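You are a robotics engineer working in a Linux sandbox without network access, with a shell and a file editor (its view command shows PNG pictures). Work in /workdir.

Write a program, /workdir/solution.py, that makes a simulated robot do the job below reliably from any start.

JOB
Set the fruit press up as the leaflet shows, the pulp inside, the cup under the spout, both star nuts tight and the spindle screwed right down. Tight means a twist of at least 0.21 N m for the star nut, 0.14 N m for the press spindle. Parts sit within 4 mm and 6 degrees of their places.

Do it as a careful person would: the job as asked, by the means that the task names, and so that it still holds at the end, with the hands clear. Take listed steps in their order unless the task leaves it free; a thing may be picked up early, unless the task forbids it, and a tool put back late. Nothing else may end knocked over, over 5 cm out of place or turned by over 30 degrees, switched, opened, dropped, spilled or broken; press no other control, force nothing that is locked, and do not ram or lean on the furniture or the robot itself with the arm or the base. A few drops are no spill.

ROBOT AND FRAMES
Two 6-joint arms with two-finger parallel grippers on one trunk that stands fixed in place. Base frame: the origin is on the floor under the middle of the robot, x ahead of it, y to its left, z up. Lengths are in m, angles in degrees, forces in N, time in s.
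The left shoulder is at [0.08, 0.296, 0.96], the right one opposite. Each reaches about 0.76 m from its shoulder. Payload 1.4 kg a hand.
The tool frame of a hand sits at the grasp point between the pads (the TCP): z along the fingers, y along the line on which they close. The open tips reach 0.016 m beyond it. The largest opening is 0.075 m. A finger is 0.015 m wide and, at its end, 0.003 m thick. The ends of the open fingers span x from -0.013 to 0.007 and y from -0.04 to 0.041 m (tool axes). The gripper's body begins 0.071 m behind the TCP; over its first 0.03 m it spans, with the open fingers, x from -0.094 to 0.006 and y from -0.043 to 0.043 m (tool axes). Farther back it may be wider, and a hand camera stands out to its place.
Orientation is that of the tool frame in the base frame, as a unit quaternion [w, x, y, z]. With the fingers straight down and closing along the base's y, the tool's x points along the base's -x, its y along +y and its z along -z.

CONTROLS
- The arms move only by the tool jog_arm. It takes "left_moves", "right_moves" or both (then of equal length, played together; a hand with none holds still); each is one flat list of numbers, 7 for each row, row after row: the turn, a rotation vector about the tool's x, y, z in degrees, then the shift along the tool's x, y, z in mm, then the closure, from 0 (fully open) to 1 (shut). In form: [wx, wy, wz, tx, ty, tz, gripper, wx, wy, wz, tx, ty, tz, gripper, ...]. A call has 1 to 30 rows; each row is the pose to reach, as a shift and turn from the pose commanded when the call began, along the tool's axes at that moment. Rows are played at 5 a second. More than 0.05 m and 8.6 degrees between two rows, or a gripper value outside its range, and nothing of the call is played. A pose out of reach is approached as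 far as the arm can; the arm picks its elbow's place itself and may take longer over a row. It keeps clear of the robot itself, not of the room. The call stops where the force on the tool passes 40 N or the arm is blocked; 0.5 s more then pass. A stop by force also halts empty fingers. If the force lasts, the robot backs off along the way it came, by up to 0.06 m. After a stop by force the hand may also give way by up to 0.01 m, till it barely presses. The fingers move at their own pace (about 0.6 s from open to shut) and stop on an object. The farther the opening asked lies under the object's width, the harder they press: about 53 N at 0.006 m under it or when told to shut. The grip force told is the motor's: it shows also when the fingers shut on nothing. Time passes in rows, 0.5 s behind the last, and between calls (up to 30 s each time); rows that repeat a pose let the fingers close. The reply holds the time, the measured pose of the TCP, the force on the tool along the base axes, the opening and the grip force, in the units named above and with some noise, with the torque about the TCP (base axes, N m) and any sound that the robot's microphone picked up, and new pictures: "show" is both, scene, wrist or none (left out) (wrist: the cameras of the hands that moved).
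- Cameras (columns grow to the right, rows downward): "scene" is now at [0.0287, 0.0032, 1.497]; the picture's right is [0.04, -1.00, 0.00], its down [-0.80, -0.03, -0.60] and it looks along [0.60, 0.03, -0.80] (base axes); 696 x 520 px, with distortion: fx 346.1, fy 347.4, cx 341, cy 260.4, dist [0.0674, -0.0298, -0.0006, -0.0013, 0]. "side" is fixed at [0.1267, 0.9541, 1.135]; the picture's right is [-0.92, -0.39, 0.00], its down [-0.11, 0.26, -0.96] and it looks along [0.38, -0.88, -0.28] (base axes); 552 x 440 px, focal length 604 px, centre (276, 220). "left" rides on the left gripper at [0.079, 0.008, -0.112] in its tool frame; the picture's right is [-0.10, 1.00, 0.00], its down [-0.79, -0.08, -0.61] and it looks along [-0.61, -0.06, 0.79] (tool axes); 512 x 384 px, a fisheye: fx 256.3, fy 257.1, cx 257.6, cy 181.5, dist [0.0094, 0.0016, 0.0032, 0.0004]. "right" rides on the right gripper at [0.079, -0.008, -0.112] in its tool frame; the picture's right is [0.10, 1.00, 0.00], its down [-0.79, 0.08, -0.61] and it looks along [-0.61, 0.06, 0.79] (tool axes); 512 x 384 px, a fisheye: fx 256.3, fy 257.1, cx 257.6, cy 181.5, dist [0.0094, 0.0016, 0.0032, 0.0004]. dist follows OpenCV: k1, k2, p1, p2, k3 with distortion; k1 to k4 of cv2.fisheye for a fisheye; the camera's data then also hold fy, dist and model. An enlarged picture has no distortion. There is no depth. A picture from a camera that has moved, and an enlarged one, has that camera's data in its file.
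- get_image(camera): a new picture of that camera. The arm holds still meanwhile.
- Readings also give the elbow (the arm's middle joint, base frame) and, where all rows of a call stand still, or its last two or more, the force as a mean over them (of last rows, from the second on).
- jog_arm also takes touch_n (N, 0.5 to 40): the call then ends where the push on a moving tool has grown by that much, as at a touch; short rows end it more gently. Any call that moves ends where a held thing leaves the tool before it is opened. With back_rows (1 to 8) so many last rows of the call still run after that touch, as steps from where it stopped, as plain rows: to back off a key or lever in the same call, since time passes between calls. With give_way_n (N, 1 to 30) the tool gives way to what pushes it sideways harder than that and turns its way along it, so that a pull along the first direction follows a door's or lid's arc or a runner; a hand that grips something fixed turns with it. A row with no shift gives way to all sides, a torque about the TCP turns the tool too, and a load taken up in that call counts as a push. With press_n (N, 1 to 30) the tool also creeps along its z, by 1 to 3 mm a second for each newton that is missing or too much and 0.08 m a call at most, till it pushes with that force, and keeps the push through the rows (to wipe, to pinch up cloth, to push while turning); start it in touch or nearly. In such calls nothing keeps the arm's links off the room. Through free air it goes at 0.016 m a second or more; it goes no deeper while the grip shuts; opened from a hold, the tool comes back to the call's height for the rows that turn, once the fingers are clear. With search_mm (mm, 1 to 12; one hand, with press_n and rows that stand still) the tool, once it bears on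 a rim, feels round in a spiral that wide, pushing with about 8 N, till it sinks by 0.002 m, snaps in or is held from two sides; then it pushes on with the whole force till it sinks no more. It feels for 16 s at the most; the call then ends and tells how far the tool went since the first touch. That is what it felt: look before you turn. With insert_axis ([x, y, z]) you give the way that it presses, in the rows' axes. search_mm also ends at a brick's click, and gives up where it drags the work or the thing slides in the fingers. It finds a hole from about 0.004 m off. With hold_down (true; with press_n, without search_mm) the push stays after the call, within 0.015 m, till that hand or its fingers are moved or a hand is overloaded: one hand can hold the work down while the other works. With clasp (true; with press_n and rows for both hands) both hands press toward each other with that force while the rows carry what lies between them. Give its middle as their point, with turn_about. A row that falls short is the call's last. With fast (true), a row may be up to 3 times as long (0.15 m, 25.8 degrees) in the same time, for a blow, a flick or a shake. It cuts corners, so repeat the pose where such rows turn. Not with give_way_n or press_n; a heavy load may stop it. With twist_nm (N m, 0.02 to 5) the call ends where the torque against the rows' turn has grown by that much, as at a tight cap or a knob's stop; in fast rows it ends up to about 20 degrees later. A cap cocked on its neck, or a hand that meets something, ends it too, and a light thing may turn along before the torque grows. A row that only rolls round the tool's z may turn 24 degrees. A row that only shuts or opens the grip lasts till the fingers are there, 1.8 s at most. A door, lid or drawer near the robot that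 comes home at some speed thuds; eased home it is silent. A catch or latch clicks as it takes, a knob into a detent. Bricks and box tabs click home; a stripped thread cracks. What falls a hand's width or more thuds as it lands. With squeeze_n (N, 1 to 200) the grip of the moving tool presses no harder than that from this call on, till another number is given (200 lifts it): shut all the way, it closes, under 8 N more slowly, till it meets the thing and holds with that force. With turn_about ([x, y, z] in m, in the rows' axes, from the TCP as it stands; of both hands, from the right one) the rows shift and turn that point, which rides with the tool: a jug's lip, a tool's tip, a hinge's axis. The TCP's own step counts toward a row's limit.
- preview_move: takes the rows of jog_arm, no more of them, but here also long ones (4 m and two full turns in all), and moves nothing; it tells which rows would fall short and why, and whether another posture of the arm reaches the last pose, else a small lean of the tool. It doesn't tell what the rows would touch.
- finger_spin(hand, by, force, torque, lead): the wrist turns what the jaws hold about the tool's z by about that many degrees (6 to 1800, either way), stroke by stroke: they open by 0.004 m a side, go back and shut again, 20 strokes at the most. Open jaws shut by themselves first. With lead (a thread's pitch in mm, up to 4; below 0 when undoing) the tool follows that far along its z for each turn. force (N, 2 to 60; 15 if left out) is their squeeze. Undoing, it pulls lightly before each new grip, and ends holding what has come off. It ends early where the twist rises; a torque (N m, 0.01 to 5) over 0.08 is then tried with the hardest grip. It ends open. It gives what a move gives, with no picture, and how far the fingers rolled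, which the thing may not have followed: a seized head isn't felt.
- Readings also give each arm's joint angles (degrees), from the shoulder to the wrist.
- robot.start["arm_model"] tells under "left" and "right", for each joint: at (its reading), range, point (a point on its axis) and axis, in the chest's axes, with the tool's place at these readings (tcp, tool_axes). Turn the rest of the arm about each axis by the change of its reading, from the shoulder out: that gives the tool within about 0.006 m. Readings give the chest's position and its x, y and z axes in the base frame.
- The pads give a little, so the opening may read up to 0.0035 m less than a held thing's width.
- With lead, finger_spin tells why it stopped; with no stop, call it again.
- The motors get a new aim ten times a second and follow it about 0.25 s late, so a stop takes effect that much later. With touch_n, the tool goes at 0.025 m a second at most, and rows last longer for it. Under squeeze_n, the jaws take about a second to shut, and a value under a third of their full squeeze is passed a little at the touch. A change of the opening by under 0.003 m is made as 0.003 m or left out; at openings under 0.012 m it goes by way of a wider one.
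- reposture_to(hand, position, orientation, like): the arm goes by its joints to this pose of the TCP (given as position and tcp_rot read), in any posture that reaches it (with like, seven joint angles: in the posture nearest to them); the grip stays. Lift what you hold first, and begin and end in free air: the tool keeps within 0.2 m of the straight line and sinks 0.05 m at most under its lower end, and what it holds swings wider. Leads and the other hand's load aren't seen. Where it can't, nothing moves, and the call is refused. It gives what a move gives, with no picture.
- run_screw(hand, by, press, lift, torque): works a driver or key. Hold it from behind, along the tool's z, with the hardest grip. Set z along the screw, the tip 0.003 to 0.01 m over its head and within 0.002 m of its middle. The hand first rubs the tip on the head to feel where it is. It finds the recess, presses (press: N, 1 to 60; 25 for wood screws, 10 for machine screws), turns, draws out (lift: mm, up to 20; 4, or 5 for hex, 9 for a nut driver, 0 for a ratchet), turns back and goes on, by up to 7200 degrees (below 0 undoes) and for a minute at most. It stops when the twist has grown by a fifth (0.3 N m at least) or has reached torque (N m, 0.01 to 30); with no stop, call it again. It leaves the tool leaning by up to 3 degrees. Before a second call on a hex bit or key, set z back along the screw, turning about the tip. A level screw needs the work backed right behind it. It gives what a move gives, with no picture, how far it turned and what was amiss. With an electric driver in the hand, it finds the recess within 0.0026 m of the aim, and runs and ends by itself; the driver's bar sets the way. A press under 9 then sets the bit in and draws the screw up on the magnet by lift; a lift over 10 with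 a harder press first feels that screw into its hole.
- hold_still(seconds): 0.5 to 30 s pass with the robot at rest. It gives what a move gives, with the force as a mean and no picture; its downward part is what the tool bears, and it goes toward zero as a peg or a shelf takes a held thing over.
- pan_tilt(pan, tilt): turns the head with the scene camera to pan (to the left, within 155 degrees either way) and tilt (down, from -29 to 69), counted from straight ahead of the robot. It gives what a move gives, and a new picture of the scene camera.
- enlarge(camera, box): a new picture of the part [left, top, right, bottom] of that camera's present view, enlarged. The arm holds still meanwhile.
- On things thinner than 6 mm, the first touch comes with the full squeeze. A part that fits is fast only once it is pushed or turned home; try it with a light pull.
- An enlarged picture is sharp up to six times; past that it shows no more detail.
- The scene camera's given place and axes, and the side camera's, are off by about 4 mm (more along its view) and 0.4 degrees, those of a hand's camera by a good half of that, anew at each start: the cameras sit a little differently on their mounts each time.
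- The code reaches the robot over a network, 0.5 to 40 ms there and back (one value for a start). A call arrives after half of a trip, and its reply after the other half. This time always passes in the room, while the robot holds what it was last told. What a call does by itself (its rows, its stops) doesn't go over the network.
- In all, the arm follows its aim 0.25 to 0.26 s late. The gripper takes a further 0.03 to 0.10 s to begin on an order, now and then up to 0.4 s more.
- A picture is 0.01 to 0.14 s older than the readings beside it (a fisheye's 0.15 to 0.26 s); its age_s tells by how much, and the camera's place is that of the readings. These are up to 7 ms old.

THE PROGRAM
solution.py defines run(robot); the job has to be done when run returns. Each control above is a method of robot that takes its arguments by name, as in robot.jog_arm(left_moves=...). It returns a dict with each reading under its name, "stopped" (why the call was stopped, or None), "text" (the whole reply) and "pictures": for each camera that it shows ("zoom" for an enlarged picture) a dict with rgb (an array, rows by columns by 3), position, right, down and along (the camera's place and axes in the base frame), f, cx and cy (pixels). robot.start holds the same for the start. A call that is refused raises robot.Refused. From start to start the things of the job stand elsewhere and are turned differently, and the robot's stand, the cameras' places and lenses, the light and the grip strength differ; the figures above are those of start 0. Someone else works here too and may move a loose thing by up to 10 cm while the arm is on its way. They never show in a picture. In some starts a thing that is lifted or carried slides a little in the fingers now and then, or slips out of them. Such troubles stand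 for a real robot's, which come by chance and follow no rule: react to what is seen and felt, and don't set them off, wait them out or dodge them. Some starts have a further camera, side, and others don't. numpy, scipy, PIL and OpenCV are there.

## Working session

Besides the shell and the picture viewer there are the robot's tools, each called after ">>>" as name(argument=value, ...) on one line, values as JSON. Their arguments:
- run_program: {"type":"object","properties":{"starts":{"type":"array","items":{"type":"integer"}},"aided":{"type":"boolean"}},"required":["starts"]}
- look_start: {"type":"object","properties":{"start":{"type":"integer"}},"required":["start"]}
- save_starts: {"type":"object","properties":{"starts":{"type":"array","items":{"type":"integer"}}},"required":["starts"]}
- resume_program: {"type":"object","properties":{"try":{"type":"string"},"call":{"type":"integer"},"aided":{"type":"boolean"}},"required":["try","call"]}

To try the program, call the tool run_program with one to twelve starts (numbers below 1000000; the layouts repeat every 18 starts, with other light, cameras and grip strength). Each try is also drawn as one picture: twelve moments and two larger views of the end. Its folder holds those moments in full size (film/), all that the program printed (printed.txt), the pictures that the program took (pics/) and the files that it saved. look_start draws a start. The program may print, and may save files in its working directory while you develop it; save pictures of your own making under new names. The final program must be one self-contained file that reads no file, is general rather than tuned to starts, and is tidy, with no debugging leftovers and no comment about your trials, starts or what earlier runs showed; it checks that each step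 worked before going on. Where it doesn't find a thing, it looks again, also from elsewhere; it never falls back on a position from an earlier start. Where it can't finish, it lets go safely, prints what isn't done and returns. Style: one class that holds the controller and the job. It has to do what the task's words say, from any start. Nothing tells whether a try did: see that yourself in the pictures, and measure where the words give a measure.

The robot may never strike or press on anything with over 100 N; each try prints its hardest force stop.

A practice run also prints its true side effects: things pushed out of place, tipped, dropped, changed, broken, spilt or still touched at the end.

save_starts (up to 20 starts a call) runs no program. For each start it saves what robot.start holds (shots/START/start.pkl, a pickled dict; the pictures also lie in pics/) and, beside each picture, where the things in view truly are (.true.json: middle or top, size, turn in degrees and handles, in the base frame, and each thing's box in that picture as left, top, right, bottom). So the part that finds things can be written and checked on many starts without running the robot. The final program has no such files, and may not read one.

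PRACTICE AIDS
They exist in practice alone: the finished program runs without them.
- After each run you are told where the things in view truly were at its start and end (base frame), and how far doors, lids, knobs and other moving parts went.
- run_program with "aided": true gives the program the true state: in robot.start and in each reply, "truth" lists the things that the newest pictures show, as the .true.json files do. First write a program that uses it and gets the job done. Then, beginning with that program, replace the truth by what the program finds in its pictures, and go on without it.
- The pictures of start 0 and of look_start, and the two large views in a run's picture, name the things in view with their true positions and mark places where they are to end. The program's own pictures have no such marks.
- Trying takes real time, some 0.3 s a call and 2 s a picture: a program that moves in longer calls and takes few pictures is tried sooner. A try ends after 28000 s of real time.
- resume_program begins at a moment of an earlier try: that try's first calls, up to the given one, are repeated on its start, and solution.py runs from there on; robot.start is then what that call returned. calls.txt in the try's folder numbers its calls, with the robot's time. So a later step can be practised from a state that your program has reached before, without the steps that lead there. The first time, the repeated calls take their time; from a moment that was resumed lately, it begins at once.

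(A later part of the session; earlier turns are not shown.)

```bash
cd /workdir; cat src/h_plan.py dev.py
```

```text
    # ------------------------------------------------------------ choosing grips

    def fallen(self, name):
        return kind_of(name) in FALLEN_GRIPS and name in self.place and lean(self.place[name]) > 45

    def turnings(self, name):
        """The turns that make no difference to a thing."""
        ends = [np.eye(4), END_OVER_END] if kind_of(name) == "stave" and self.fallen(name) else [np.eye(4)]
        return np.array([end @ spun(2, a) for end in ends for a in np.arange(0, 360, self.shape_of(name)["period"] or 15)])

    def efforts(self, h, tools, openings, skip=(), grace=0.0):
        """How awkward each way is, from near limits and near things; infinite where it cannot be gone.

        tools holds the tool's frames as [way, stop], and openings the jaws' opening on each way; grace eases the margins.
        """
        Q = self.joints_at(h, tools)
        room = self.room_in_joints(h, Q).min(1) - 2 + grace
        clear = np.where(room > 0, NO_GAP, 0)
        for stop, opening in itertools.product(range(Q.shape[1]), set(openings)):
            ways = np.flatnonzero((clear > 0) & (openings == opening))
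            if len(ways):
                clear[ways] = np.minimum(clear[ways], self.clearance(h, Q[ways, stop], opening, skip, fine=True) + 2 * grace * MM)
        return np.where(clear > 0, 3 / (room.clip(0) + 0.5) + 3 / (clear.clip(0) / MM + 0.5), np.inf)

    def holds(self, h, name, options, stops, skip=(), grace=0.0):
        """For each grip the least effort of holding the thing at all the frames stops, and the turn that gives it."""
        turnings, poses = self.turnings(name), np.array([g["pose"] for g in options])
        tools = np.array(stops)[None, None] @ turnings[None, :, None] @ poses[:, None, None]
        openings = np.repeat([g["opening"] for g in options], len(turnings))
        effort = self.efforts(h, tools.reshape(-1, len(stops), 4, 4), openings, skip, grace).reshape(len(options), -1)
        return effort.min(1), turnings[effort.argmin(1)]

    def above(self, T, mm):
        """The frame T so much higher, and farther from the robot's platform if it lies close to that."""
        return shift(mm * np.interp(T[0, 3], [0.19, 0.23], [0.35, 0]), 0, mm) @ T

    def ways_to_take(self, h, name, grace):
        """The grips with which the hand can take the thing from where it is."""
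        T, options = self.place[name], (FALLEN_GRIPS if self.fallen(name) else GRIPS)[kind_of(name)]
        effort, turn = self.holds(h, name, options, [T, self.above(T, HOVER / 2), self.above(T, HOVER)], grace=grace)
        return [{"name": name, "hand": h, "grip": g, "take": t, "effort": e + g["cost"] + self.staleness(name, h, g)}
                for g, e, t in zip(options, effort, turn) if e < np.inf]

    def staleness(self, name, h, grip):
        """What speaks against a grip because the thing has been taken much like that before."""
        return sum(0.6 * max(0.0, 1 - norm(rotvec(inv(grip["pose"]) @ pose)) / 0.5) for *before, pose in self.tried if before == [name, h])

    def ways_to_put(self, h, name, target, options, grace=0.0):
        """For each grip the easiest way to put the thing in its place, or None."""
        best = [None] * len(options)
        for approach, drop in itertools.product(target["approaches"], target["drops"]) if options else ():
            corners = np.array([*approach, *{(x, 0, drop): x for x in (target["slide"], 0)}], float)
            stops = [self.beside(target, p) for p in (*corners[::-1], *(corners[1:] + corners[:-1]) / 2)]
            effort, turn = self.holds(h, name, options, stops, [name], grace)
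            for i, e in enumerate(effort + 0.06 * drop):
                if e < (best[i]["effort"] if best[i] else np.inf):
                    best[i] = {"effort": e, "put": turn[i], "approach": approach, "drop": drop}
        return best

    def way_to_put_held(self, target):
        grip = {"pose": inv(self.held["grip"]), "opening": self.held["opening"]}
        return self.ways_to_put(self.held["hand"], self.held["name"], target, [grip], 1.5)[0]

    def target_frame(self, target):
        return target["pose"] if target.get("loose") else self.place["base"] @ target["pose"]

    def beside(self, target, offset):
        """The target's frame shifted by so many millimetres: along its own axes on the press, along the room's on the table."""
        return shift(*offset) @ target["pose"] if target.get("loose") else self.target_frame(target) @ shift(*offset)

    def takes(self, *names, grace=0.0):
        """For each hand the easiest way to take one of these like things with each grip."""
        ways = {h: sorted((way for name in names for way in self.ways_to_take(h, name, grace)), key=lambda way: -way["effort"]) for h in HANDS}
        return {h: list({id(way["grip"]): way for way in ways[h]}.values()) for h in HANDS}

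    def easiest(self, name, takes, target):
        """The easiest of the takes whose grip also puts the thing in its place, with the way to do so; or None."""
        plans = [{**take, **put, "effort": take["effort"] + put["effort"]} for h, ways in takes.items()
                 for take, put in zip(ways, self.ways_to_put(h, name, target, [way["grip"] for way in ways])) if put]
        return min(plans, key=lambda plan: plan["effort"], default=None)

    def free_slots(self):
        return [slot for slot in SLOTS if not any(np.allclose(slot["pose"], T) for T in self.seated.values())]

    def spots(self, name):
        """Places where a thing can be set down for a while: free slots for a stave, and the free table away from its edges."""
        yield from self.free_slots() if kind_of(name) == "stave" else ()
        rim, body = cv2.convexHull(self.ground[:, :2].astype(np.float32)), self.bounds(name, self.rests(name)[0])
        room = 0.04 + np.linalg.norm((body - body.mean(0))[:, :2], axis=1).max()
        frames = (flat(x, y, self.table, yaw) @ frame(-body.mean(0) * [1, 1, 0])
                  for x, y, yaw in self.random.uniform((0.26, -0.48, 0), (0.56, 0.48, 360), (1500, 3))
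                  if cv2.pointPolygonTest(rim, (x, y), True) > room)
        free = (T for T in frames if all(distance(self.shape_of(n)["solids"], apply(inv(B) @ T, body)).min() > 0.025
                                         for n, B in self.place.items() if n != name))
        for T in itertools.islice(free, 100):
            yield dict(seat(T @ self.rests(name)[0], 0, 2.5, from_above(HOVER)), loose=True)

    def choose(self, name, target, grace=0.0):
        """The plan for a thing's next move and where that ends: at the target, or at a spot where it is gripped anew."""
        here, takes = self.place[name], self.takes(name, grace=grace)
        plan = self.easiest(name, takes, target)
        best = (plan["effort"] if plan else np.inf, plan, target)
        for count, spot in enumerate(self.spots(name)):
            if best[0] < EASY + count / 5:
                break
            first = spot is not target and self.easiest(name, takes, spot)
            if first:
                self.place[name] = self.target_frame(spot)
                then = self.easiest(name, self.takes(name), target)
                self.place[name] = here
                best = min(best, ((first["effort"] + then["effort"]) * 0.7 + 2 if then else np.inf, first, spot), key=lambda b: b[0])
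        if best[0] == np.inf and grace >= 4:
            self.forget(name)
            raise RuntimeError(f"no grip takes the {name} to its place")
        return best[1:] if best[0] < np.inf else self.choose(name, target, grace + 2)

    def slot_order(self):
        """The free slots in an order that leaves room for the fingers: worked out backward, the easiest one last."""
        slots, order, takes = self.free_slots(), [], self.takes(*self.racked)
        for h in HANDS:
            efforts = {id(way["grip"]): way["effort"] for way in takes[h]}
            takes[h] = [{"grip": g, "effort": min(3.0, efforts.get(id(g), 3.0))} for g in GRIPS["stave"]]
        self.place.update({f"stave{100 + k}": self.target_frame(slot) for k, slot in enumerate(slots)})

        def effort(k):
            return (self.easiest(f"stave{100 + k}", takes, slots[k]) or {"effort": np.inf})["effort"]

        while len(order) < len(slots):
            order.append(min(set(range(len(slots))) - set(order), key=effort))
            del self.place[f"stave{100 + order[-1]}"]
        return [slots[k] for k in order[::-1]]
import os
os.environ['OPENBLAS_NUM_THREADS']='1'
import sys,pickle,time,faulthandler,traceback; sys.path.insert(0,'/workdir')
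import press
from press import *
cv2.setNumThreads(1)
np.set_printoptions(suppress=True,linewidth=200,precision=2)
D=np.degrees; RAD=np.radians; U1=spread(1,1)
def watchdog(sec): faulthandler.dump_traceback_later(sec,exit=True,file=open('watchdog.txt','w'))
def slim(p): return {k:v for k,v in p.items() if not isinstance(k,tuple) and k!='colours'}
class Counting:
    def __init__(s,robot,n=0): s._r=robot; s.start=robot.start; s.Refused=robot.Refused; s.n=n; s.truth=None; s.base=None
    def __getattr__(s,k):
        f=getattr(s._r,k)
        def g(**kw):
            s.n+=1; r=f(**kw)
            if r.get('truth'): s.truth=r['truth']
            return r
        return g
def seen_edges(pic,m,T,bl): return in_view(pic,facing_edges(pic,m,T),T,bl)
def f1(v): return ' '.join('%.1f'%x for x in np.ravel(v))
_bf=press.best_fit; SH=[0]
def _best(*a):
    r=_bf(*a); SH[0]=r['share']; return r
press.best_fit=_best
class Dev(FruitPress):
    """logs everything"""
    LOG=None; pics=[]
    def log(s,*a): print('[%d %.0fs]'%(s.robot.n,s.last['t']),*a,file=Dev.LOG)
    def picture(s,c,P=None):
        p=super().picture(c,P); p['n']=s.robot.n; return p
    def keep(s,pic,tag,model,T,prior,bl):
        E=seen_edges(pic,model,T,bl); pic.setdefault('marks',[]).append(pixels(pic,apply(T,E[:,:3])))
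        im=pic['rgb'][:,:,::-1].copy()
        for U,c in zip(pic['marks'],[(255,255,0),(0,255,0),(255,0,255)]*5):
            for u in U-.5: cv2.circle(im,(int(u[0]*8),int(u[1]*8)),6,c,-1,cv2.LINE_AA,3)
        os.makedirs('fit',exist_ok=True); cv2.imwrite('fit/%04d.jpg'%pic.get('n',0),im)
        pickle.dump((slim(pic),tag,model,prior,T,bl),open('fit/%04d_%s.pkl'%(pic.get('n',0),tag),'wb'))
    def sight_base(s,pic,*a,**k):
        e,_=s.apparent_base(pic,s.cal); f0=pic['frame']; b0=s.place['base']; ok=super().sight_base(pic,*a,**k)
        s.log('  base',pic['camera'],ok,'share %.2f'%SH[0],'moved',f1(gap_to(e,f0@inv(pic['frame'])@s.place['base'])/U1),'| base',f1(gap_to(b0,s.place['base'])[[0,1,2,5]]/U1[[0,1,2,5]]))
        s.keep(pic,'base',s.model_of('base'),s.place['base'],e,s.blockers(pic,*s.parts_of('base'))); return ok
    def measure(s,pic,name,prior,cov,*a,**k):
        f=super().measure(pic,name,prior,cov,*a,**k); T=f['frame']; s.log('  measure',name,'%.2f/%.2f'%(f['share'],f['merit']),f1(gap_to(prior,T)/U1))
        s.keep(pic,name,s.model_of(name),T,(prior,cov),s.blockers(pic,*s.parts_of(name))); return f
    def glide(s,h,T,*a,**k):
        pt=s.held['grip'] if s.held else np.eye(4); d=gap_to(s.tool(h),T); ok=super().glide(h,T,*a,**k)
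        if k.get('rest',3): s.log('  glide',f1(d[:3]*1e3),'err',f1(gap_to(T@pt,s.tool(h)@pt)/U1),'F',f1(s.last[h+'_force']),s.last['stopped'] or '')
        return ok
    def settle(s,h,goal,tol,point=np.eye(4),*a,**k):
        n=s.robot.n; e=gap_to(goal,s.tool(h)@point)/U1; ok=super().settle(h,goal,tol,point,*a,**k); s.robot.n>n and s.log('  settle',ok,s.robot.n-n,f1(e),'->',f1(gap_to(goal,s.tool(h)@point)/U1)); return ok
    def close(s,h,sq):
        n=s.robot.n; g=super().close(h,sq); s.log('  close',s.robot.n-n,'gap %.1f'%g,s.last[h+'_grasp_force']); return g
    def note(s,r):
        if r.get('stopped') or 'ound' in r.get('text','').replace('round',''): s.log('  !!',r.get('stopped'),[l for l in r.get('text','').split('\n') if 'ound' in l][:2])
        return super().note(r)
    def save(s,tag):
        d={k:v for k,v in s.__dict__.items() if k!='robot'}; d['lens']={c:slim(p) for c,p in s.lens.items()}
        os.makedirs('ck',exist_ok=True); pickle.dump((d,s.robot.n),open(f'ck/{tag}.pkl','wb')); s.log('CHECKPOINT',tag,'cpu %.0f'%time.process_time())
def boot(robot,cls,ck=None,sec=3000):
    watchdog(sec); Dev.LOG=open('log.txt','w',buffering=1)
    if not ck: return cls(Counting(robot))
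    d,n=pickle.load(open('/workdir/runs/'+ck,'rb')); j=cls.__new__(cls); j.__dict__.update(d); j.robot=Counting(robot,n); j.shapes.update(SHAPES); j.__dict__.update({k:v for k,v in dict(traces={},tried=[],last_drop=None,adrift=set()).items() if k not in d}); return j
def tilt_of(g): return round(math.degrees(math.atan2(np.hypot(*g['pose'][:2,2]),-g['pose'][2,2])))
def say(p): return f"{p['hand']} tilt {tilt_of(p['grip'])} w {p['grip']['width']} drop {p['drop']} via {p['approach'][0]} effort {p['effort']:.1f}"
def _twist(s,h,name):
    M=FruitPress.twist(s,h,name)
    if getattr(s,'_tn',0)!=s.robot.n: s._tn=s.robot.n; s.log('  twist %.2f'%M,'yaw %.1f'%heading((inv(s.place[name])@s.tool(h))[:3,1]),'off',f1(apply(inv(s.place[name])@s.tool(h),PAD*MM)*1e3),'gap %.1f'%s.gap(h))
    return M
Dev.twist=_twist
def _ss(s,h,name):
    z=FruitPress.sight_screw(s,h,name); s.log('  screw seen',z,'counted %.1f'%(s.seated[name][2,3]/MM)); return z
Dev.sight_screw=_ss
def _sw(s,name):
    r=FruitPress.sweep(s,name); s.log('sweep',name,r[0],tilt_of(r[1]),r[2]); return r
Dev.sweep=_sw
def _wrap(fn,fmt):
    def w(s,*a,**k):
        r=getattr(FruitPress,fn)(s,*a,**k); s.log(fmt(s,r,*a,**k)); return r
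    setattr(Dev,fn,w)
def slotno(t): return next((f'slot{i}' for i,x in enumerate(SLOTS) if x is t),'spot' if t.get('loose') else 'seat')
_wrap("choose",lambda s,r,name,t,*a:f"CHOOSE {name} -> {slotno(r[1])} {say(r[0])} at {f1(s.place[name][:2,3]*1e3)}")
_wrap('sits',lambda s,r,h,name,t:f"SITS {name} {r}")
_wrap('seen_inside',lambda s,r,*a:f"  seen_inside {r}")
_wrap('sight',lambda s,r,pic,name,*a:f"  sight {pic['camera']} {name} {r}")
_wrap('find',lambda s,r,name:f"FOUND {name} {f1(s.place[name][:3,3]*1e3)} lean {lean(s.place[name]):.0f}")
_wrap('survey',lambda s,r:"SURVEY "+' '.join(f"{n}({s.place[n][0,3]*1e3:.0f},{s.place[n][1,3]*1e3:.0f})" if n in s.place else n+'(??)' for n in ('base',*LOOSE))+f" yaw {heading(s.place['base'][:3,0]):.0f}")
def _print(*a):
    print(*a); e=sys.exc_info()[1]; print('PRINT',*a,traceback.format_exc()[-900:] if e and not isinstance(e,RuntimeError) else '',file=Dev.LOG)
press.print=_print
def _persist(s,attempt,*a):
    if a and a[0] in s.seated and kind_of(a[0]) in THREADS and a[0] in getattr(s,'finished',()): return
    if attempt.__name__=='prepare' and s.calibrated==set(HANDS): return
    if a and a[0] in s.seated and kind_of(a[0]) not in THREADS: return
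    FruitPress.persist(s,attempt,*a); s.finished=(*getattr(s,'finished',()),*a[:1]); s.save('%02d'%len(s.seated))
    if len(s.seated)>=getattr(s,'stop_at',99): raise KeyboardInterrupt
Dev.persist=_persist
def _fs(s):
    if 'spindle' not in s.seated: s.forget('spindle')
    s.persist(s.advance,'spindle',SEATS['spindle'])
Dev.fit_spindle=_fs
def _fst(s):
    if s.racked: FruitPress.fit_staves(s)
Dev.fit_staves=_fst
_wrap('inspect',lambda s,r,name,p,*a:f"inspect {name} {f1(p[:2]*1e3)} {r} "+(f1(s.place[name][:3,3]*1e3) if r else ''))
_wrap('fix_aim',lambda s,r,h:f'  fix_aim {s.adrift}')
def go_on(j,last=99):
    j.stop_at=last
    if not hasattr(j,'finished'): j.finished=tuple(j.seated)
    try: j.run(); j.log('END cpu %.0f'%time.process_time())
    except KeyboardInterrupt: j.log('STOP')
    except Exception as e: j.log('FAILED',traceback.format_exc()[-900:])
    try: j.overview(0,56); j.picture('scene',j.bounds('base',margin=.04))
    except Exception: pass

TRUE={'stave':('stave',45),'strainer':('strainer',9),'parcel':('pulp',27),'hoop':('hoop',8),'plate':('plate',17),'beam':('beam',12)}
def versus(s,name,T,h):
    """estimate minus truth, relative to the base: along the camera's level line of sight, across it, up"""
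    tr=s.robot.truth
    if not tr or kind_of(name) not in TRUE: return ''
    tr=tr['things'] if isinstance(tr,dict) else tr
    b=[t for t in tr if t['name']=='press base']; s.robot.base=b[0] if b else s.robot.base
    if not s.robot.base: return ''
    key,z=TRUE[kind_of(name)]; c=apply(T,[0,0,z*MM]); B=s.place['base']; off=np.array(s.robot.base['centre'])-apply(B,[.03,0,.0985])
    ts=[t for t in tr if key in t['name']]
    if not ts: return ''
    t=min(ts,key=lambda t:norm(np.array(t['centre'])-c)); e=(c+off-t['centre'])/MM; u=unit((c-apply(s.tool(h),s.camera_place[h]))*[1,1,0])
    return f"TRUTH {name} {f1([e@u,e@np.cross(UP,u),e[2]])} tilt {t['tilt']} est {lean(T):.1f} yaw {(heading(T[:3,0])-heading(B[:3,0])-t.get('yaw',0)+s.robot.base.get('yaw',0)+45)%90-45:.1f} off {f1(off/MM)}"
_wrap('measure_held',lambda s,r,pic:'  held '+f1(np.sqrt(np.diag(s.held['doubt']))/U1)+' '+versus(s,s.held['name'],s.held_frame(),s.held['hand']))
_wrap('look_at',lambda s,r,h,name:'  looked '+versus(s,name,s.place[name],h))
_wrap('sits',lambda s,r,h,name,t:f"SITS {name} {r} "+(f1(gap_to(s.target_frame(t),s.place[name])[:3]/MM)+' target'+versus(s,name,s.target_frame(t),h)))
def _rest(s,h):
    n=s.robot.n; q=s.q[h]; FruitPress.come_to_rest(s,h)
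    if s.robot.n>n+1: s.log('  rest',s.robot.n-n,f1(D(s.q[h]-q)),'q',f1(D(q)))
Dev.come_to_rest=_rest
def implied(s,h):
    """aim minus reading, by the motors' force"""
    J=jacobian(s.shoulder[h],s.q[h],s.read[h][:3,3]); return -(J[:3].T@s.last[h+'_force']+J[3:].T@s.last[h+'_ft_torque'])/JOINT_STIFFNESS
class Verbose(Dev):
    N=40
    def send(s,h,aims,path=(),**o):
        n=s.robot.n; ok=super().send(h,aims,path,**o); A=D(np.array(aims))
        s.log('   send',len(aims),{k:v for k,v in o.items()},'room %.1f'%joint_room(np.array(aims)).min(),'end %.1f'%joint_room(s.aim[h]),'| aim-q',f1(D(s.aim[h]-s.q[h])),'| implied',f1(D(implied(s,h))),'| q',f1(D(s.q[h])),'' if ok else s.last['text'][:300].replace('\n',' '))
        s.cnt=getattr(s,'cnt',0)+1
        if s.cnt>s.N: raise KeyboardInterrupt
        return ok
```

```bash
cd /workdir; cat src/g_see.py
```

```text
    # ------------------------------------------------------------ seeing

    def picture(self, camera, P=None):
        """A new picture of the camera, enlarged on the points P if there are any."""
        lens = self.lens[camera]
        if camera in HANDS:
            self.come_to_rest(camera)
        if P is None:
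            return self.locate_camera(camera, dict(self.robot.get_image(camera=camera)["pictures"][camera]))
        now = dict(lens, q=self.q.get(camera), lash_side=self.lash_side.get(camera))
        U, size = pixels(dict(lens, frame=self.camera_at(now, self.cal)), P), np.array(lens["rgb"].shape[1::-1])
        low, high = U.min(0).clip(0, size), U.max(0).clip(0, size)
        box = np.clip(max((high - low) / (1, 1 if camera in HANDS else 0.75)) + 16, 100, 300) * np.array([1, 0.75])
        corner = np.clip((low + high - box) / 2, 0, size - box)
        reply = self.robot.enlarge(camera=camera, box=[int(v) for v in (*corner, *(corner + box))])
        return self.locate_camera(camera, dict(reply["pictures"]["zoom"]))

    def bounds(self, name, T=None, margin=0.0):
        """Points that span a thing, with a margin."""
        P = self.shape_of(name)["edges"][:, :3]
        return apply(self.place[name] if T is None else T, P + margin * unit(P - P.mean(0)))

    def blockers(self, pic, *names):
        """What may hide the things named in a picture."""
        out = [(self.shape_of(n)["solids"], T, -0.5 * MM) for n, T in self.place.items() if n not in names and n != "leaflet"]
        if pic["camera"] == "scene":
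            out.append(([PLATFORM], np.eye(4), -4 * MM))
        else:
            h = pic["camera"]
            out.append((hand_solids(self.gap(h)), self.tool(h), -1.5 * MM))
            if self.carried(h) and self.held["name"] not in names:
                out.append((self.shape_of(self.held["name"])["solids"], self.tool(h) @ self.held["grip"], -2 * MM))
        return out

    def viewpoints(self, h, point, reach=(0.26, 0.36), skip=()):
        """Clear postures from which the hand's camera has the point in view, at a distance within reach."""
        n, yaw = 400, heading(point - self.shoulder[h])
        frames = []
        for turn, tilt, roll, angle, d in self.random.uniform((-110, -10, -20, 14, reach[0]), (110, 45, 20, 24, reach[1]), (n, 5)):
            sight = self.camera_place[h] + d * spun(1, -angle)[:3, 2]
            frames.append(hand_frame(point, yaw + turn, tilt) @ spun(0, roll) @ frame(-sight))
        Q, frames = self.joints_at(h, frames), np.array(frames)
        good = np.flatnonzero(self.room_in_joints(h, Q) > 8)
        good = good[self.clearance(h, Q[good], FULL_OPENING, carried=self.carried(h)) >= 0.029] if len(good) else good
        blockers = [(self.shape_of(name)["solids"], T, -5 * MM) for name, T in self.place.items() if name not in skip]
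        return Q[[i for i in good if not skip or unblocked(point[None], apply(frames[i], self.camera_place[h]), blockers)[0]]]

    def calibrate(self, h):
        """Looks at the base from postures that differ as much as they can."""
        if h in self.calibrated:
            return
        self.park(HANDS[h == "left"])
        middle = apply(self.place["base"], [0.02, 0, 0.05])
        Q = self.viewpoints(h, middle)
        weights = np.array([3, 1.5, 1, 1.5, 1.5, 0.6])
        visited, seen = [], 0
        for _ in range(10):
            if seen == 6 or not len(Q):
                break
            apart = [np.linalg.norm((Q - q) * weights, axis=1) for q in visited]
            visited.append(Q[np.argmax(np.min(apart, 0)) if visited else np.argmin(np.abs(Q - Q.mean(0)).sum(1))])
            self.go(h, visited[-1], 5)
            before = {name: inv(self.place["base"]) @ T for name, T in self.place.items()}
            seen += self.sight_base(self.picture(h, middle + around(0.125, 0)), 0.6)
            self.place = {name: self.place["base"] @ T for name, T in before.items()}
        if seen < 3:
            raise RuntimeError(f"the {h} hand's camera does not find the base")
        self.calibrated.add(h)

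    def rests(self, name):
        """The ways in which a thing may lie on the table."""
        return RESTS.get(kind_of(name), [np.eye(4)]) + FALLS.get(kind_of(name), []) * (name in self.traces)

    def whole(self, name):
        """The thing with which this one is measured."""
        return "rack" if name in self.racked else name

    def parts_of(self, name):
        """A thing with those others that are measured as one with it."""
        return (name, *{"rack": self.racked, "base": [n for n in ("hoop", "beam") if n in self.seated]}.get(name, ()))

    def model_of(self, name):
        if name == "rack":
            return rack_shape(self.racked.values())
        return joined(self.shape_of(name), [(self.shape_of(n), self.seated[n]) for n in self.parts_of(name)[1:]])

    def overlaps(self, name, T):
        """Tells whether the thing at T would lie within another one."""
        for other, B in self.place.items():
            if other not in (*self.parts_of(name), "leaflet"):
                for a, b, between in ((name, other, inv(B) @ T), (other, name, inv(T) @ B)):
                    P = np.vstack([np.zeros((0, 3))] + [P for _, P in self.shape_of(a)["inside"]])
                    if np.any(distance(self.shape_of(b)["solids"], apply(between, P)) < -3 * MM):
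                        return True
        return False

    def search(self, pics, names, lenience=0.0, where=slice(None)):
        """Searches the free table in the pictures for the things named and notes their places; the best fits come first."""
        ground, found = self.ground[where] * [1, 1, 0] + self.table * UP, []
        for pic, name in itertools.product(pics, {kind_of(n): n for n in names}.values()):
            others = [(self.shape_of(n)["solids"], T, 0.0) for n, T in self.place.items()] + [([PLATFORM], np.eye(4), 0.0)]
            found += [(score, kind_of(name), T) for score, T in
                      find_thing(pic, self.model_of(name), self.rests(name), ground, others, self.blockers(pic), self.random)]
        for score, kind, T in sorted(found, key=lambda f: -f[0]):
            name = next((n for n in names if kind_of(n) == kind and n not in self.place), None)
            if name and score >= BELIEF.get(kind, 1.15) - lenience and not self.overlaps(name, T):
                self.put(name, T)
        return all(name in self.place for name in names)

    def measure(self, pic, name, prior, covariance):
        return measured(pic, self.model_of(name), prior, covariance, self.blockers(pic, *self.parts_of(name)), self.random)

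    def sight(self, pic, name, T, least=0.5):
        """Looks for a thing at T, then farther around, and notes where it is. Tells whether it was seen.

        Away from the press it can only have shifted and turned on the table.
        """
        on_press = norm((T - self.place["base"])[:2, 3]) < 0.12
        for mm, up, tilt, more in ((1.5, 2.5, 1.5, 0.0), (3, 7, 4, 0.15), (7, 10, 9, 0.25)):
            fit = self.measure(pic, name, T, doubt((mm, mm, up), (tilt, tilt, mm)) if on_press else doubt((2 * mm, 2 * mm, 1.5), (0.4, 0.4, mm)))
            twin = any(kind_of(n) == kind_of(name) and norm((B - fit["frame"])[:3, 3]) < 0.014 for n, B in self.place.items() if n != name)
            if fit["share"] > least + more and (not more or fit["merit"] > 0.6) and not twin:
                self.put(name, fit["frame"])
                return True
        return False

    def put(self, name, T):
        """Notes a thing's place, with what it holds."""
        if name == "base":
            self.put_base(T)
        self.place[name] = T
        if name == "rack":
            self.place.update({stave: T @ RACK_POCKETS[k] for stave, k in self.racked.items()})

    def forget(self, name):
        for part in self.parts_of(name):
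            self.place.pop(part, None)
        self.racked.pop(name, None)
        self.seated.pop(name, None)

    def trace(self, name, T):
        """Notes a place at which to look first if the thing goes missing."""
        self.traces[name] = [T, *[B for B in self.traces.get(name, []) if norm((T - B)[:3, 3]) > 0.004][:2]]

    def overview(self, pan, tilt):
        reply = self.note(self.robot.pan_tilt(pan=pan, tilt=tilt))
        self.lens["scene"] = dict(reply["pictures"]["scene"], given=camera_frame(reply["pictures"]["scene"]))
        return self.locate_camera("scene", self.lens["scene"])

    def tiles(self):
        """Enlarged pictures from the head of the table around the base."""
        middle = self.place["base"][:3, 3]
        return [self.picture("scene", middle + points(xs, [y - 0.2, y + 0.2], [0]))
                for xs in ((-0.25, 0.06), (-0.02, 0.36)) for y in (0.3, 0, -0.32)]

    def find_base(self):
        """Measures the press from the head, searching for it if it is not where it was. Gives the head's picture."""
        for view in HEAD_VIEWS:
            pic, place = self.overview(*view), dict(self.place)
            self.loosen_base(1.0, 0.5)
            seen = "base" in place and self.sight_base(self.picture("scene", self.bounds("base")), 0.5)
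            if not seen:
                self.ground = table_top(pic, self.table) if "base" not in place else self.ground
                self.place = {name: T for name, T in place.items() if name not in ("base", *self.seated)}
                self.loosen_base(8.0, 4.0)
                seen = self.search([pic], ["base"]) and self.sight_base(self.picture("scene", self.bounds("base")), 0.5)
            if seen:
                pic["frame"] = self.camera_at(pic, self.cal)
                return pic
            self.place = place
        raise RuntimeError("the press base is not to be seen")

    def survey(self):
        """Parks the arms and finds the things from the head."""
        for h in HANDS:
            self.play(h, self.joint_path(h, [self.joints(h), np.r_[self.joints(h)[0], PARK[h][1:]], PARK[h]]))
        pic = self.find_base()
        self.racked = {f"stave{k}": k for k in range(len(RACK_POCKETS))}
        pics = self.tiles()
        self.search([pic], ["rack", "beam"])
        self.search(pics, [n for n in LOOSE if n not in self.place and kind_of(n) not in ("nut", "spindle")])
        self.shapes["leaflet"] = leaflet_shape(pic, self.place["base"], self.blockers(pic))
        self.place["leaflet"] = flat(0, 0, self.table)
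        self.search(pics, ["spindle"])
        self.search(pics, ["nut0", "nut1"])
        for name in [n for n in LOOSE if n not in self.place]:
            any(self.search([self.picture("scene", point + around(0.08, 0))], [name], 0.0, self.near(point, 0.04))
                for point in self.likely_spots(pics, name))

    def near(self, point, within):
        return np.linalg.norm((self.ground - point)[:, :2], axis=1) < within

    def sight_point(self, name, T):
        """The point at which to look for a thing that may be at T."""
        P = self.bounds(name, T)
        return np.r_[P.mean(0)[:2], max(self.table, P[:, 2].max() - 0.04)]

    def inspect(self, name, point, within):
        """Looks with a hand's camera for a thing near a point: at its traces there, and on the table."""
        for h in sorted(HANDS, key=lambda h: norm(point - self.shoulder[h])):
            Q = self.viewpoints(h, point + 0.02 * UP, (0.2, 0.3), [name])
            if len(Q):
                steepness = unit([apply(T, self.camera_place[h]) - point for T in self.tools_at(h, Q)])[:, 2]
                self.go(h, Q[np.argmax(steepness + 0.1 * self.random.random(len(Q)))], 5)
                pic = self.picture(h, point + np.vstack([around(within + 0.03, 0), around(within + 0.03, 0.04)]))
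                if (any(self.sight(pic, name, T) for T in self.traces.get(name, []) if norm(self.sight_point(name, T) - point) < within)
                        or self.search([pic], [name], 0.15, self.near(point, within)) and self.sight(pic, name, self.place[name], 0.55)):
                    return True
                self.forget(name)
                break
        return False

    def likely_spots(self, pics, name):
        """The points on the table, best first, where something in the pictures resembles the thing."""
        where = np.ones(len(self.ground), bool)
        for _ in range(3):
            if not self.search(pics, [name], 0.3, where):
                return
            point = self.sight_point(name, self.place[name])
            where &= ~self.near(point, 0.03)
            self.forget(name)
            yield point

    def find(self, name):
        """Looks for a thing with the hands: where it seems to be from the head, where it was, and where the head cannot see."""
        self.park(*HANDS)
        pic, traces, base = self.find_base(), self.traces.get(name, []), self.place["base"][:3, 3]
        likely = [self.sight_point(name, T) for T in traces if self.sight(self.picture("scene", self.bounds(name, T, 0.02)), name, T, 0.6)]
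        self.forget(name)
        unseen = [(0.22, y, self.table) for y in (0, 0.15, -0.15, 0.3, -0.3)] + [base + p for p in around(0.17, 0, n=6)]
        spots = itertools.chain(((point, 0.06) for point in itertools.chain(likely, self.likely_spots([*self.tiles(), pic], name))),
                                ((np.array(point), 0.11) for point in [self.sight_point(name, T) for T in traces] * 2 + unseen))
        if not any(self.inspect(name, point, within) for point, within in spots):
            raise RuntimeError(f"the {name} is not to be found")
```

```bash
cd /workdir; cat src/f_core.py
```

```text
# ---------------------------------------------------------------- the controller and the job

# What is calibrated. For each arm: its joints' zero errors, their backlash, its camera's mount, its own stand, and
# what error is left in the present posture. Then the scene camera's mount and the place of the base.
ZERO, LASH, MOUNT, STAND, DRIFT = ({h: np.arange(6) + 6 * k + 30 * i for i, h in enumerate(HANDS)} for k in range(5))
MOUNT["scene"], BASE = np.arange(60, 66), np.arange(66, 72)
DRIFT_SPREAD = spread(0.35, 0.05)
PARK = {h: np.radians([60 * SIDE[h], -15, 110, 80, 0, 0]) for h in HANDS}
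PLATFORM = prism(oblong(-400, 160, -440, 440), 785, 850)
# The arms stop where, by their readings, they come this near to the platform.
GUARD = 0.011
NO_GAP = 0.03
HOVER = 44.0
EASY = 5.0
TRIES = 8
HEAD_VIEWS = ((0, 56), (20, 50), (-20, 50))
LOOSE = ("rack", "beam", "plate", "hoop", "strainer", "parcel", "block", "cup", "spindle", "nut0", "nut1")


class FruitPress:
    """A step that cannot be done raises RuntimeError."""

    def __init__(self, robot):
        self.robot = robot
        self.random = np.random.default_rng(0)
        chest = np.array(robot.start["chest position"])
        self.shoulder = {h: chest + [0.06, 0.3 * SIDE[h], 0] for h in HANDS}
        arm = np.r_[np.radians([1.5, 1.2, 1.2, 2.5, 2.5, 2.5, 0.12, 0.08, 0.06, 0.06, 0.08, 0.1]), spread(2, 0.3),
                    spread((5, 5, 3), (0.5, 0.6, 0.1)), DRIFT_SPREAD]
        self.cal = np.zeros(72)
        self.cal_doubt = np.diag(np.r_[arm, arm, spread((4, 4, 6), 0.4), spread((50, 50, 6), (0.03, 0.03, 10))] ** 2)
        self.calibrated = set()
        self.read, self.q = {}, {}
        self.lash_side = {h: np.zeros(6) for h in HANDS}
        self.note(robot.start)
        self.aim = dict(self.q)
        self.lag = {h: np.stack([np.radians([0, -0.25, -0.15, 0, 0, 0]), JOINT_FRICTION], 1) for h in HANDS}
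        self.lag_doubt = {h: np.tile(np.diag(np.radians([0.2, 0.25]) ** 2), (6, 1, 1)) for h in HANDS}
        self.opening = {h: FULL_OPENING for h in HANDS}
        self.lens = {c: dict(robot.start["pictures"][c]) for c in (*HANDS, "scene")}
        self.camera_place = {h: apply(inv(self.read[h]), self.lens[h]["position"]) for h in HANDS}
        for c in self.lens:
            self.locate_camera(c, self.lens[c])
        self.place = {}
        self.shapes = dict(SHAPES)
        self.table = 0.74
        self.ground = None
        self.held = None
        self.seated = {}
        self.racked = {}
        self.traces = {}
        self.tried = []
        self.adrift = set()

    # ------------------------------------------------------------ readings and calibration

    def note(self, reply):
        self.last = reply
        for h in HANDS:
            self.read[h] = frame(reply[h + "_position"], Rotation.from_quat(np.roll(reply[h + "_tcp_rot"], -1)).as_matrix())
            self.follow(h, joints_for(self.shoulder[h], self.read[h]))
        return reply

    def follow(self, h, q):
        """Notes that the motors have gone on to q: backlash is taken up and the error left over fades."""
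        step, self.q[h] = q - self.q.get(h, q), q
        self.lash_side[h] = np.clip(self.lash_side[h] + step / math.radians(0.15), -1, 1)
        keep = math.exp(-max(0.0, math.degrees(norm(step)) - 0.3) / 25)
        self.cal[DRIFT[h]] *= keep
        self.cal_doubt[DRIFT[h]] *= keep
        self.cal_doubt[:, DRIFT[h]] *= keep
        self.cal_doubt[DRIFT[h], DRIFT[h]] += (1 - keep ** 2) * DRIFT_SPREAD ** 2

    def joints(self, h):
        """Where the joints truly are."""
        return self.q[h] + self.cal[ZERO[h]] - self.cal[LASH[h]] * self.lash_side[h]

    def stand(self, h, cal=None):
        """Takes frames from where the arm's model has them to where they are."""
        return nudged(frame(self.shoulder[h]), (self.cal if cal is None else cal)[STAND[h]]) @ frame(-self.shoulder[h])

    def tools_at(self, h, Q):
        return self.stand(h) @ chain(self.shoulder[h], Q)[0]

    def tool(self, h):
        return nudged(self.tools_at(h, self.joints(h)), self.cal[DRIFT[h]])

    def joints_at(self, h, T):
        return joints_for(self.shoulder[h], inv(self.stand(h)) @ np.asarray(T))

    def room_in_joints(self, h, Q):
        """The limits hold for the joints' readings and for their true angles; a nearly straight elbow counts as a limit."""
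        return np.min([joint_room(Q), joint_room(Q - self.cal[ZERO[h]]), np.degrees(Q[..., 2] - JOINT_LOW[2]) / 3], 0)

    def gap(self, h):
        return self.last[h + "_finger_gap"] / MM

    def locate_camera(self, camera, pic):
        """Notes what is needed to place a picture's camera under any calibration."""
        pic["camera"], pic["given"] = camera, camera_frame(pic)
        if camera in HANDS:
            pic["given"] = frame(self.camera_place[camera], self.read[camera][:3, :3].T @ pic["given"][:3, :3])
            pic["q"], pic["lash_side"] = self.q[camera], self.lash_side[camera]
        pic["frame"] = self.camera_at(pic, self.cal)
        return pic

    def camera_at(self, pic, cal):
        h = pic["camera"]
        if h == "scene":
            A = np.kron(np.eye(2), self.lens[h]["given"][:3, :3])
            return nudged(pic["given"], A @ cal[MOUNT[h]])
        T = self.stand(h, cal) @ chain(self.shoulder[h], pic["q"] + cal[ZERO[h]] - cal[LASH[h]] * pic["lash_side"])[0]
        return nudged(T, cal[DRIFT[h]]) @ nudged(pic["given"], cal[MOUNT[h]])

    def apparent_base(self, pic, cal):
        """Where the base would seem to be in the picture if cal were the truth, and how that changes with cal."""
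        def seems(x):
            return pic["frame"] @ inv(self.camera_at(pic, x)) @ nudged(self.place["base"], x[BASE])

        h, T, J = pic["camera"], seems(cal), np.zeros((6, len(cal)))
        for i in np.r_[MOUNT[h], BASE, (*ZERO[h], *LASH[h], *STAND[h], *DRIFT[h]) if h in HANDS else ()].astype(int):
            J[:, i] = gap_to(T, seems(cal + 1e-5 * (np.arange(len(cal)) == i))) * 1e5
        return T, J

    def sight_base(self, pic, least=0.42):
        """Measures the base in the picture and improves the calibration by it. Tells whether it was seen."""
        expected, J = self.apparent_base(pic, self.cal)
        S = J @ self.cal_doubt @ J.T
        width = float(np.sqrt(np.trace(S[:3, :3])))
        model, blockers = self.model_of("base"), self.blockers(pic, *self.parts_of("base"))
        for _ in range(1 if width < 0.003 else 4):
            fit = best_fit(pic, model, expected, 2 * S + doubt(0.7, 0.15), blockers, self.random)
            if fit["share"] > least:
                break
        else:
            return False
        noise = np.linalg.inv(fit["information"] + np.linalg.inv(doubt(30, 10))) + doubt((0.2, 0.2, 0.5), 0.1, pic["frame"])
        cal = self.cal
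        for _ in range(3 if width > 0.003 else 1):
            expected, J = self.apparent_base(pic, cal) if cal is not self.cal else (expected, J)
            K = self.cal_doubt @ J.T @ np.linalg.inv(J @ self.cal_doubt @ J.T + noise)
            cal = self.cal + K @ (gap_to(expected, fit["frame"]) + J @ (cal - self.cal))
        self.cal_doubt = self.cal_doubt - K @ J @ self.cal_doubt
        self.cal_doubt = (self.cal_doubt + self.cal_doubt.T) / 2
        self.put_base(nudged(self.place["base"], cal[BASE]))
        self.cal, self.cal[BASE] = cal, 0
        pic["frame"] = self.camera_at(pic, self.cal)
        return True

    def loosen_base(self, mm=0.2, deg=0.1):
        """Allows for the base having been pushed by about so much."""
        self.cal_doubt[BASE, BASE] += spread((mm, mm, 0), (0, 0, deg)) ** 2

    def put_base(self, T):
        """Notes the base's place, with all that sits on it; the table's height goes by it."""
        for name in self.place:
            self.place[name] = frame((T[2, 3] - self.table) * UP) @ self.place[name]
        self.place["base"], self.table = T, T[2, 3]
        self.place.update({name: T @ seat for name, seat in self.seated.items()})

    # ------------------------------------------------------------ moving

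    def lag_at(self, h, q, way, lift, point):
        """How far beyond q the joints must be aimed, coming this way, to get there and lift so many newtons at a point of the tool."""
        T = chain(self.shoulder[h], q)[0]
        hand, load = (jacobian(self.shoulder[h], q, apply(T, p))[2] for p in (HAND_MIDDLE, point))
        friction = self.lag[h][:, 1] + FRICTION_GROWTH * (np.abs(hand) - USUAL_LEVER)
        return self.lag[h][:, 0] + friction * way + load * lift / JOINT_STIFFNESS

    def play(self, h, path, rest=0, press=0.0, free=True, beyond=0.0, **options):
        """Takes the arm along a path of joint angles, aiming past it by what friction and load hold it back, and by beyond.

        rest rows are added at the end, press newtons push downward there, and free tells that nothing is touched.
        """
        q, way, side, aims = self.joints(h), np.zeros(6), self.lash_side[h], []
        for k, goal in enumerate(path):
            way = np.clip(way + (goal - q) / math.radians(0.08), -1, 1)
            side = np.clip(side + (goal - q) / math.radians(0.15), -1, 1)
            q = goal
            lift = (self.held["weight"] if self.held and self.held["hand"] == h else 0.0) - press * (k + 1) / len(path)
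            point = self.held["grip"][:3, 3] if self.held else np.zeros(3)
            aims.append(goal - self.cal[ZERO[h]] + self.cal[LASH[h]] * side + self.lag_at(h, goal, way, lift, point) + beyond)
        done = self.send(h, aims + aims[-1:] * rest, path, **options)
        if done and free and rest >= 2:
            self.learn_lag(h, way, path[-1] - self.joints(h))
        return done

    def send(self, h, aims, path=(), **options):
        """Plays the aims as rows, with more rows where a step is too long. Tells whether it got to their end."""
        rows = [(self.aim[h], chain(self.shoulder[h], self.aim[h])[0])]
        for aim in np.clip(aims, JOINT_LOW + 0.005, JOINT_HIGH - 0.005):
            start, step = rows[-1][0], gap_to(rows[-1][1], chain(self.shoulder[h], aim)[0])
            n = max(1, math.ceil(max(norm(step[:3]) / 0.047, math.degrees(norm(step[3:])) / 8.2) / (2 if options.get("fast") else 1)))
            rows += [(q, chain(self.shoulder[h], q)[0]) for q in np.linspace(start, aim, n + 1)[1:]]
        for q in path[2:-3]:
            self.follow(h, q - self.cal[ZERO[h]])
        for first in range(1, len(rows), 30):
            chunk, origin = rows[first:first + 30], inv(rows[first - 1][1])
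            moves = [np.r_[np.degrees(rotvec(origin @ T)), (origin @ T)[:3, 3] / MM, 1 - self.opening[h] / FULL_OPENING] for _, T in chunk]
            reply = self.robot.jog_arm(**{h + "_moves": np.ravel(moves).tolist()}, **options)
            self.aim[h] = chunk[-1][0]
            stopped = bool(reply["stopped"]) or "as far as the arm can" in reply["text"]
            if stopped or first + 30 >= len(rows):
                self.note(reply)
            if stopped:
                self.aim[h] = self.q[h]
                self.fix_aim(h)
            if self.carried(h) and self.gap(h) < max(0.4 * self.held["gap"], self.held["gap"] - 12):
                name, self.held = self.held["name"], None
                self.trace(name, flat(*self.tool(h)[:2, 3], self.table) @ self.rests(name)[0])
                raise RuntimeError(f"the {name} slipped out of the fingers")
            if stopped:
                return False
        return True

    def fix_aim(self, h):
        """A stop, or a row that falls short, leaves the motors aiming at an unknown pose; this gives them the one noted as their aim."""
        T = chain(self.shoulder[h], self.aim[h])[0]
        try:
            self.note(self.robot.reposture_to(hand=h, position=T[:3, 3].tolist(), like=self.last[h + "_joint angles"],
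                                              orientation=np.roll(Rotation.from_matrix(T[:3, :3]).as_quat(), 1).tolist()))
            self.adrift.discard(h)
        except self.robot.Refused:
            self.adrift.add(h)

    def learn_lag(self, h, way, miss):
        """Improves each moved joint's bias and friction by how far it fell short."""
        for j in np.flatnonzero((np.abs(way) > 0.99) & (np.abs(miss) < math.radians(2.5))):
            P, row = self.lag_doubt[h][j] + np.diag(np.radians([0.07, 0.04]) ** 2), np.array([1, way[j]])
            K = P @ row / (row @ P @ row + JOINT_SCATTER[j] ** 2)
            lag = self.lag[h][j] + K * np.clip(miss[j], -0.01, 0.01)
            self.lag[h][j] = np.clip(lag, [-0.01, 0.6 * JOINT_FRICTION[j]], [0.01, 1.6 * JOINT_FRICTION[j]])
            self.lag_doubt[h][j] = P - np.outer(K, row @ P)

    def line_to(self, h, T, step=12.0):
        """Joint angles along the straight way of the tool to T, about step millimetres apart and easing off at the end."""
        start, drift = self.tools_at(h, self.joints(h)), self.cal[DRIFT[h]]
        way = gap_to(start, nudged(T, -drift))
        n = max(2, math.ceil(1.3 * max(norm(way[:3]) / MM / step, math.degrees(norm(way[3:])) / 6)))
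        return self.joints_at(h, [nudged(start, way * math.sin(math.pi / 2 * k / n)) for k in range(1, n + 1)])

    def glide(self, h, T, step=12.0, rest=3, **options):
        path = self.line_to(h, T, step)
        if self.room_in_joints(h, path).min() < min(0.0, self.room_in_joints(h, self.joints(h))) - 1:
            raise RuntimeError("a straight move is out of reach")
        return self.play(h, path, rest, **options)

    def settle(self, h, goal, tolerance, point=np.eye(4), tries=5):
        """Brings a frame that rides with the tool to goal, moving only those joints that are worth their scatter.

        A joint that sticks is aimed farther each time.
        """
        beyond = np.zeros(6)
        for _ in range(tries):
            q, now = self.joints(h), self.tool(h) @ point
            error = gap_to(now, goal) / tolerance
            if norm(error[:2]) < 1 and np.abs(error).max() < 1:
                return True
            J, choices = jacobian(self.shoulder[h], q, apply(inv(self.stand(h)), now[:3, 3])) / tolerance[:, None], []
            for moved in map(np.array, itertools.product((0, 1), repeat=6)):
                A = J * moved
                step = np.linalg.solve(A.T @ A + 50 * np.eye(6), A.T @ error)
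                step *= np.abs(step) > math.radians(0.08)
                choices.append((np.sum((error - J @ step) ** 2) + np.sum((J * JOINT_SCATTER * (step != 0)) ** 2), step))
            step = min(choices, key=lambda c: c[0])[1]
            if not step.any():
                break
            beyond *= beyond * step > 0
            self.play(h, [q + step / 2, q + step], 3, beyond=beyond)
            beyond = (beyond + 0.25 * JOINT_FRICTION * np.sign(step)) * ((self.joints(h) - q) * step < 0.3 * step ** 2)
        return np.abs(gap_to(self.tool(h) @ point, goal) / tolerance).max() < 2

    def come_to_rest(self, h):
        """Waits until the arm has stopped swinging."""
        for _ in range(12):
            before = self.q[h]
            self.note(self.robot.hold_still(seconds=0.5))
            if np.abs(self.q[h] - before).max() < math.radians(0.15):
                break

    def set_opening(self, h, opening, **options):
        self.opening[h] = opening
        self.send(h, [self.aim[h]] * 2, **options)

    # ------------------------------------------------------------ keeping clear

    def shape_of(self, name):
        return self.shapes[kind_of(name)]

    def body_clearance(self, h, P, margin):
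        """The distance of the hand's and wrist's spheres P (posture, sphere, 3) from the robot's stand and its other, parked arm."""
        y = -SIDE[h]
        body = [tube(58, 850, 1050, at=(60, 300 * SIDE[h])), prism(oblong(-200, 90, -110, 110), 0, 1600),
                tube(110, 850, 1330, at=(80, 340 * y)), tube(90, 985, 1330, at=(150, 465 * y))]
        d, near = np.full(P.shape[:2], np.inf), P[..., 0] < 0.32
        near[:, -2:] = False
        d[near] = np.minimum(distance(body, P[near]), distance([PLATFORM], P[near]) - margin)
        return d

    def clearance(self, h, Q, opening, skip=(), carried=None, fine=False):
        """For each posture in Q the least distance of hand, wrist and carried part (name, grip) from anything else.

        With fine, as for a slow and measured move, the fingertips' distance counts up to threefold.
        """
        spheres = hand_spheres(SIDE[h], round(opening))
        own = len(spheres)
        if carried:
            edges = self.shape_of(carried[0])["edges"][::3, :3]
            spheres = np.vstack([spheres, np.c_[apply(carried[1], edges), np.zeros(len(edges))]])
            skip = (*skip, carried[0])
        Q = np.atleast_2d(Q)
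        centres, radii = arm_spheres(self.shoulder[h], Q, spheres)
        P = apply(self.stand(h), centres.reshape(-1, 3))
        d = self.body_clearance(h, P.reshape(centres.shape), 0.0)
        close = np.flatnonzero(d.min(1) < 0.1)
        as_read = arm_spheres(self.shoulder[h], Q[close] - self.cal[ZERO[h]], spheres)[0]
        d[close] = np.minimum(d[close], self.body_clearance(h, as_read, GUARD))
        d = np.minimum(d.ravel(), np.minimum(P[:, 2] - self.table, P[:, 1] - self.ground[:, 1].min()))
        low = np.flatnonzero(P[:, 2] < self.table + 0.36)
        for name, T in self.place.items():
            if name not in skip:
                model = self.shape_of(name)
                near = low[((P[low] - T[:3, 3]) ** 2).sum(1) < (model["radius"] + 0.06) ** 2]
                d[near] = np.minimum(d[near], distance(model["solids"], apply(inv(T), P[near])))
        d = d.reshape(len(centres), -1) - radii
        d[:, :own] *= np.interp(spheres[:own, 2], [-0.04, 0], [1, 3]) if fine else 1
        return np.minimum(np.delete(d, np.s_[own:len(spheres)], 1).min(1), d[:, own:len(spheres)].min(1, initial=NO_GAP))

    def carried(self, h):
        return (self.held["name"], self.held["grip"]) if self.held and self.held["hand"] == h else None

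    def paced(self, h, Q, turn=7.0):
        """Rows along the postures Q, as long as they may be and turning by turn at most. They ease in and out, or the arm would swing."""
        T = chain(self.shoulder[h], Q)[0]
        ways, turns = np.linalg.norm(np.diff(T[:, :3, 3], axis=0), axis=1), np.linalg.norm(np.diff(T[:, :3, :3], axis=0), axis=(1, 2))
        needs = [ways / 0.04, np.degrees(turns / math.sqrt(2)) / turn, np.degrees(np.abs(np.diff(Q, axis=0)) / JOINT_STEP).max(1)]
        due = np.r_[0, np.cumsum(np.max(needs, 0) + 1e-6)]
        n = math.ceil(due[-1]) + 3
        done = np.cumsum(np.minimum(3.5, np.minimum(np.arange(1, n + 1), np.arange(n, 0, -1))))
        return np.stack([np.interp(done / done[-1] * due[-1], due, q) for q in np.transpose(Q)], 1)

    def joint_path(self, h, stops):
        return np.vstack([self.paced(h, np.linspace(a, b, 11)) for a, b in zip(stops, stops[1:])])

    def route(self, h, goal):
        """A clear path from the present posture to goal: direct, over lifted postures, or over the best of these varied."""
        start, zero, carried, opening = self.joints(h), self.cal[ZERO[h]], self.carried(h), max(self.gap(h), self.opening[h])
        ends, ends_at = self.clearance(h, [start, goal], opening, carried=carried), self.tools_at(h, [start, goal])[:, :3, 3]

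        def lifted(t, mm):
            return self.joints_at(h, raised(self.tools_at(h, start + t * (goal - start)), mm))

        options = [np.zeros((0, 6))] + [[lifted(t, mm) for t in at] for mm in (25, 55, 95, 150) for at in ([0.5], [0, 1], [0, 0.5, 1])]
        best = (np.inf,)
        for k in range(len(options) + 250):
            vias = options[k] if k < len(options) else best[2] + self.random.normal(0, 0.1, best[2].shape) * (self.random.random(best[2].shape) < 0.4)
            vias = np.clip(vias, JOINT_LOW + [0.08, 0.08, 0.2, 0.08, 0.08, 0.08] + zero.clip(0), JOINT_HIGH - 0.08 + zero.clip(max=0))
            path = self.joint_path(h, [start, *vias, goal])
            fine = np.vstack([path, (path[1:] + path[:-1]) / 2])
            away = np.linalg.norm(self.tools_at(h, fine)[:, :3, 3] - ends_at[:, None], axis=2)
            need = np.minimum(0.02 if h in self.calibrated else 0.029, (ends[:, None] - 0.002 + 0.15 * away).min(0))
            short = (need - self.clearance(h, fine, opening, carried=carried)).clip(0)
            if short.max() < (1 if k < len(options) else 2.5) * MM:
                return path
            if len(vias) > 1 and short.sum() < best[0]:
                best = (short.sum(), short.max(), vias, path)
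        if best[1] > 8 * MM:
            raise RuntimeError("there is no clear way for the arm")
        return best[3]

    def travel(self, h, goal, rest):
        for _ in range(3):
            if h in self.adrift:
                self.fix_aim(h)
            if self.play(h, self.route(h, goal), rest):
                self.fix_aim(h)
                return
        raise RuntimeError("the arm is blocked")

    def go(self, h, goal, rest=4):
        """Takes the arm to the posture goal, after parking the other one."""
        self.park(HANDS[h == "left"])
        self.travel(h, goal, rest)

    def parked(self, h):
        return np.abs(self.q[h] - PARK[h]).max() < math.radians(10)

    def park(self, *hands):
        for h in hands:
            if not self.parked(h):
                self.travel(h, PARK[h] + self.cal[ZERO[h]], 0)
```

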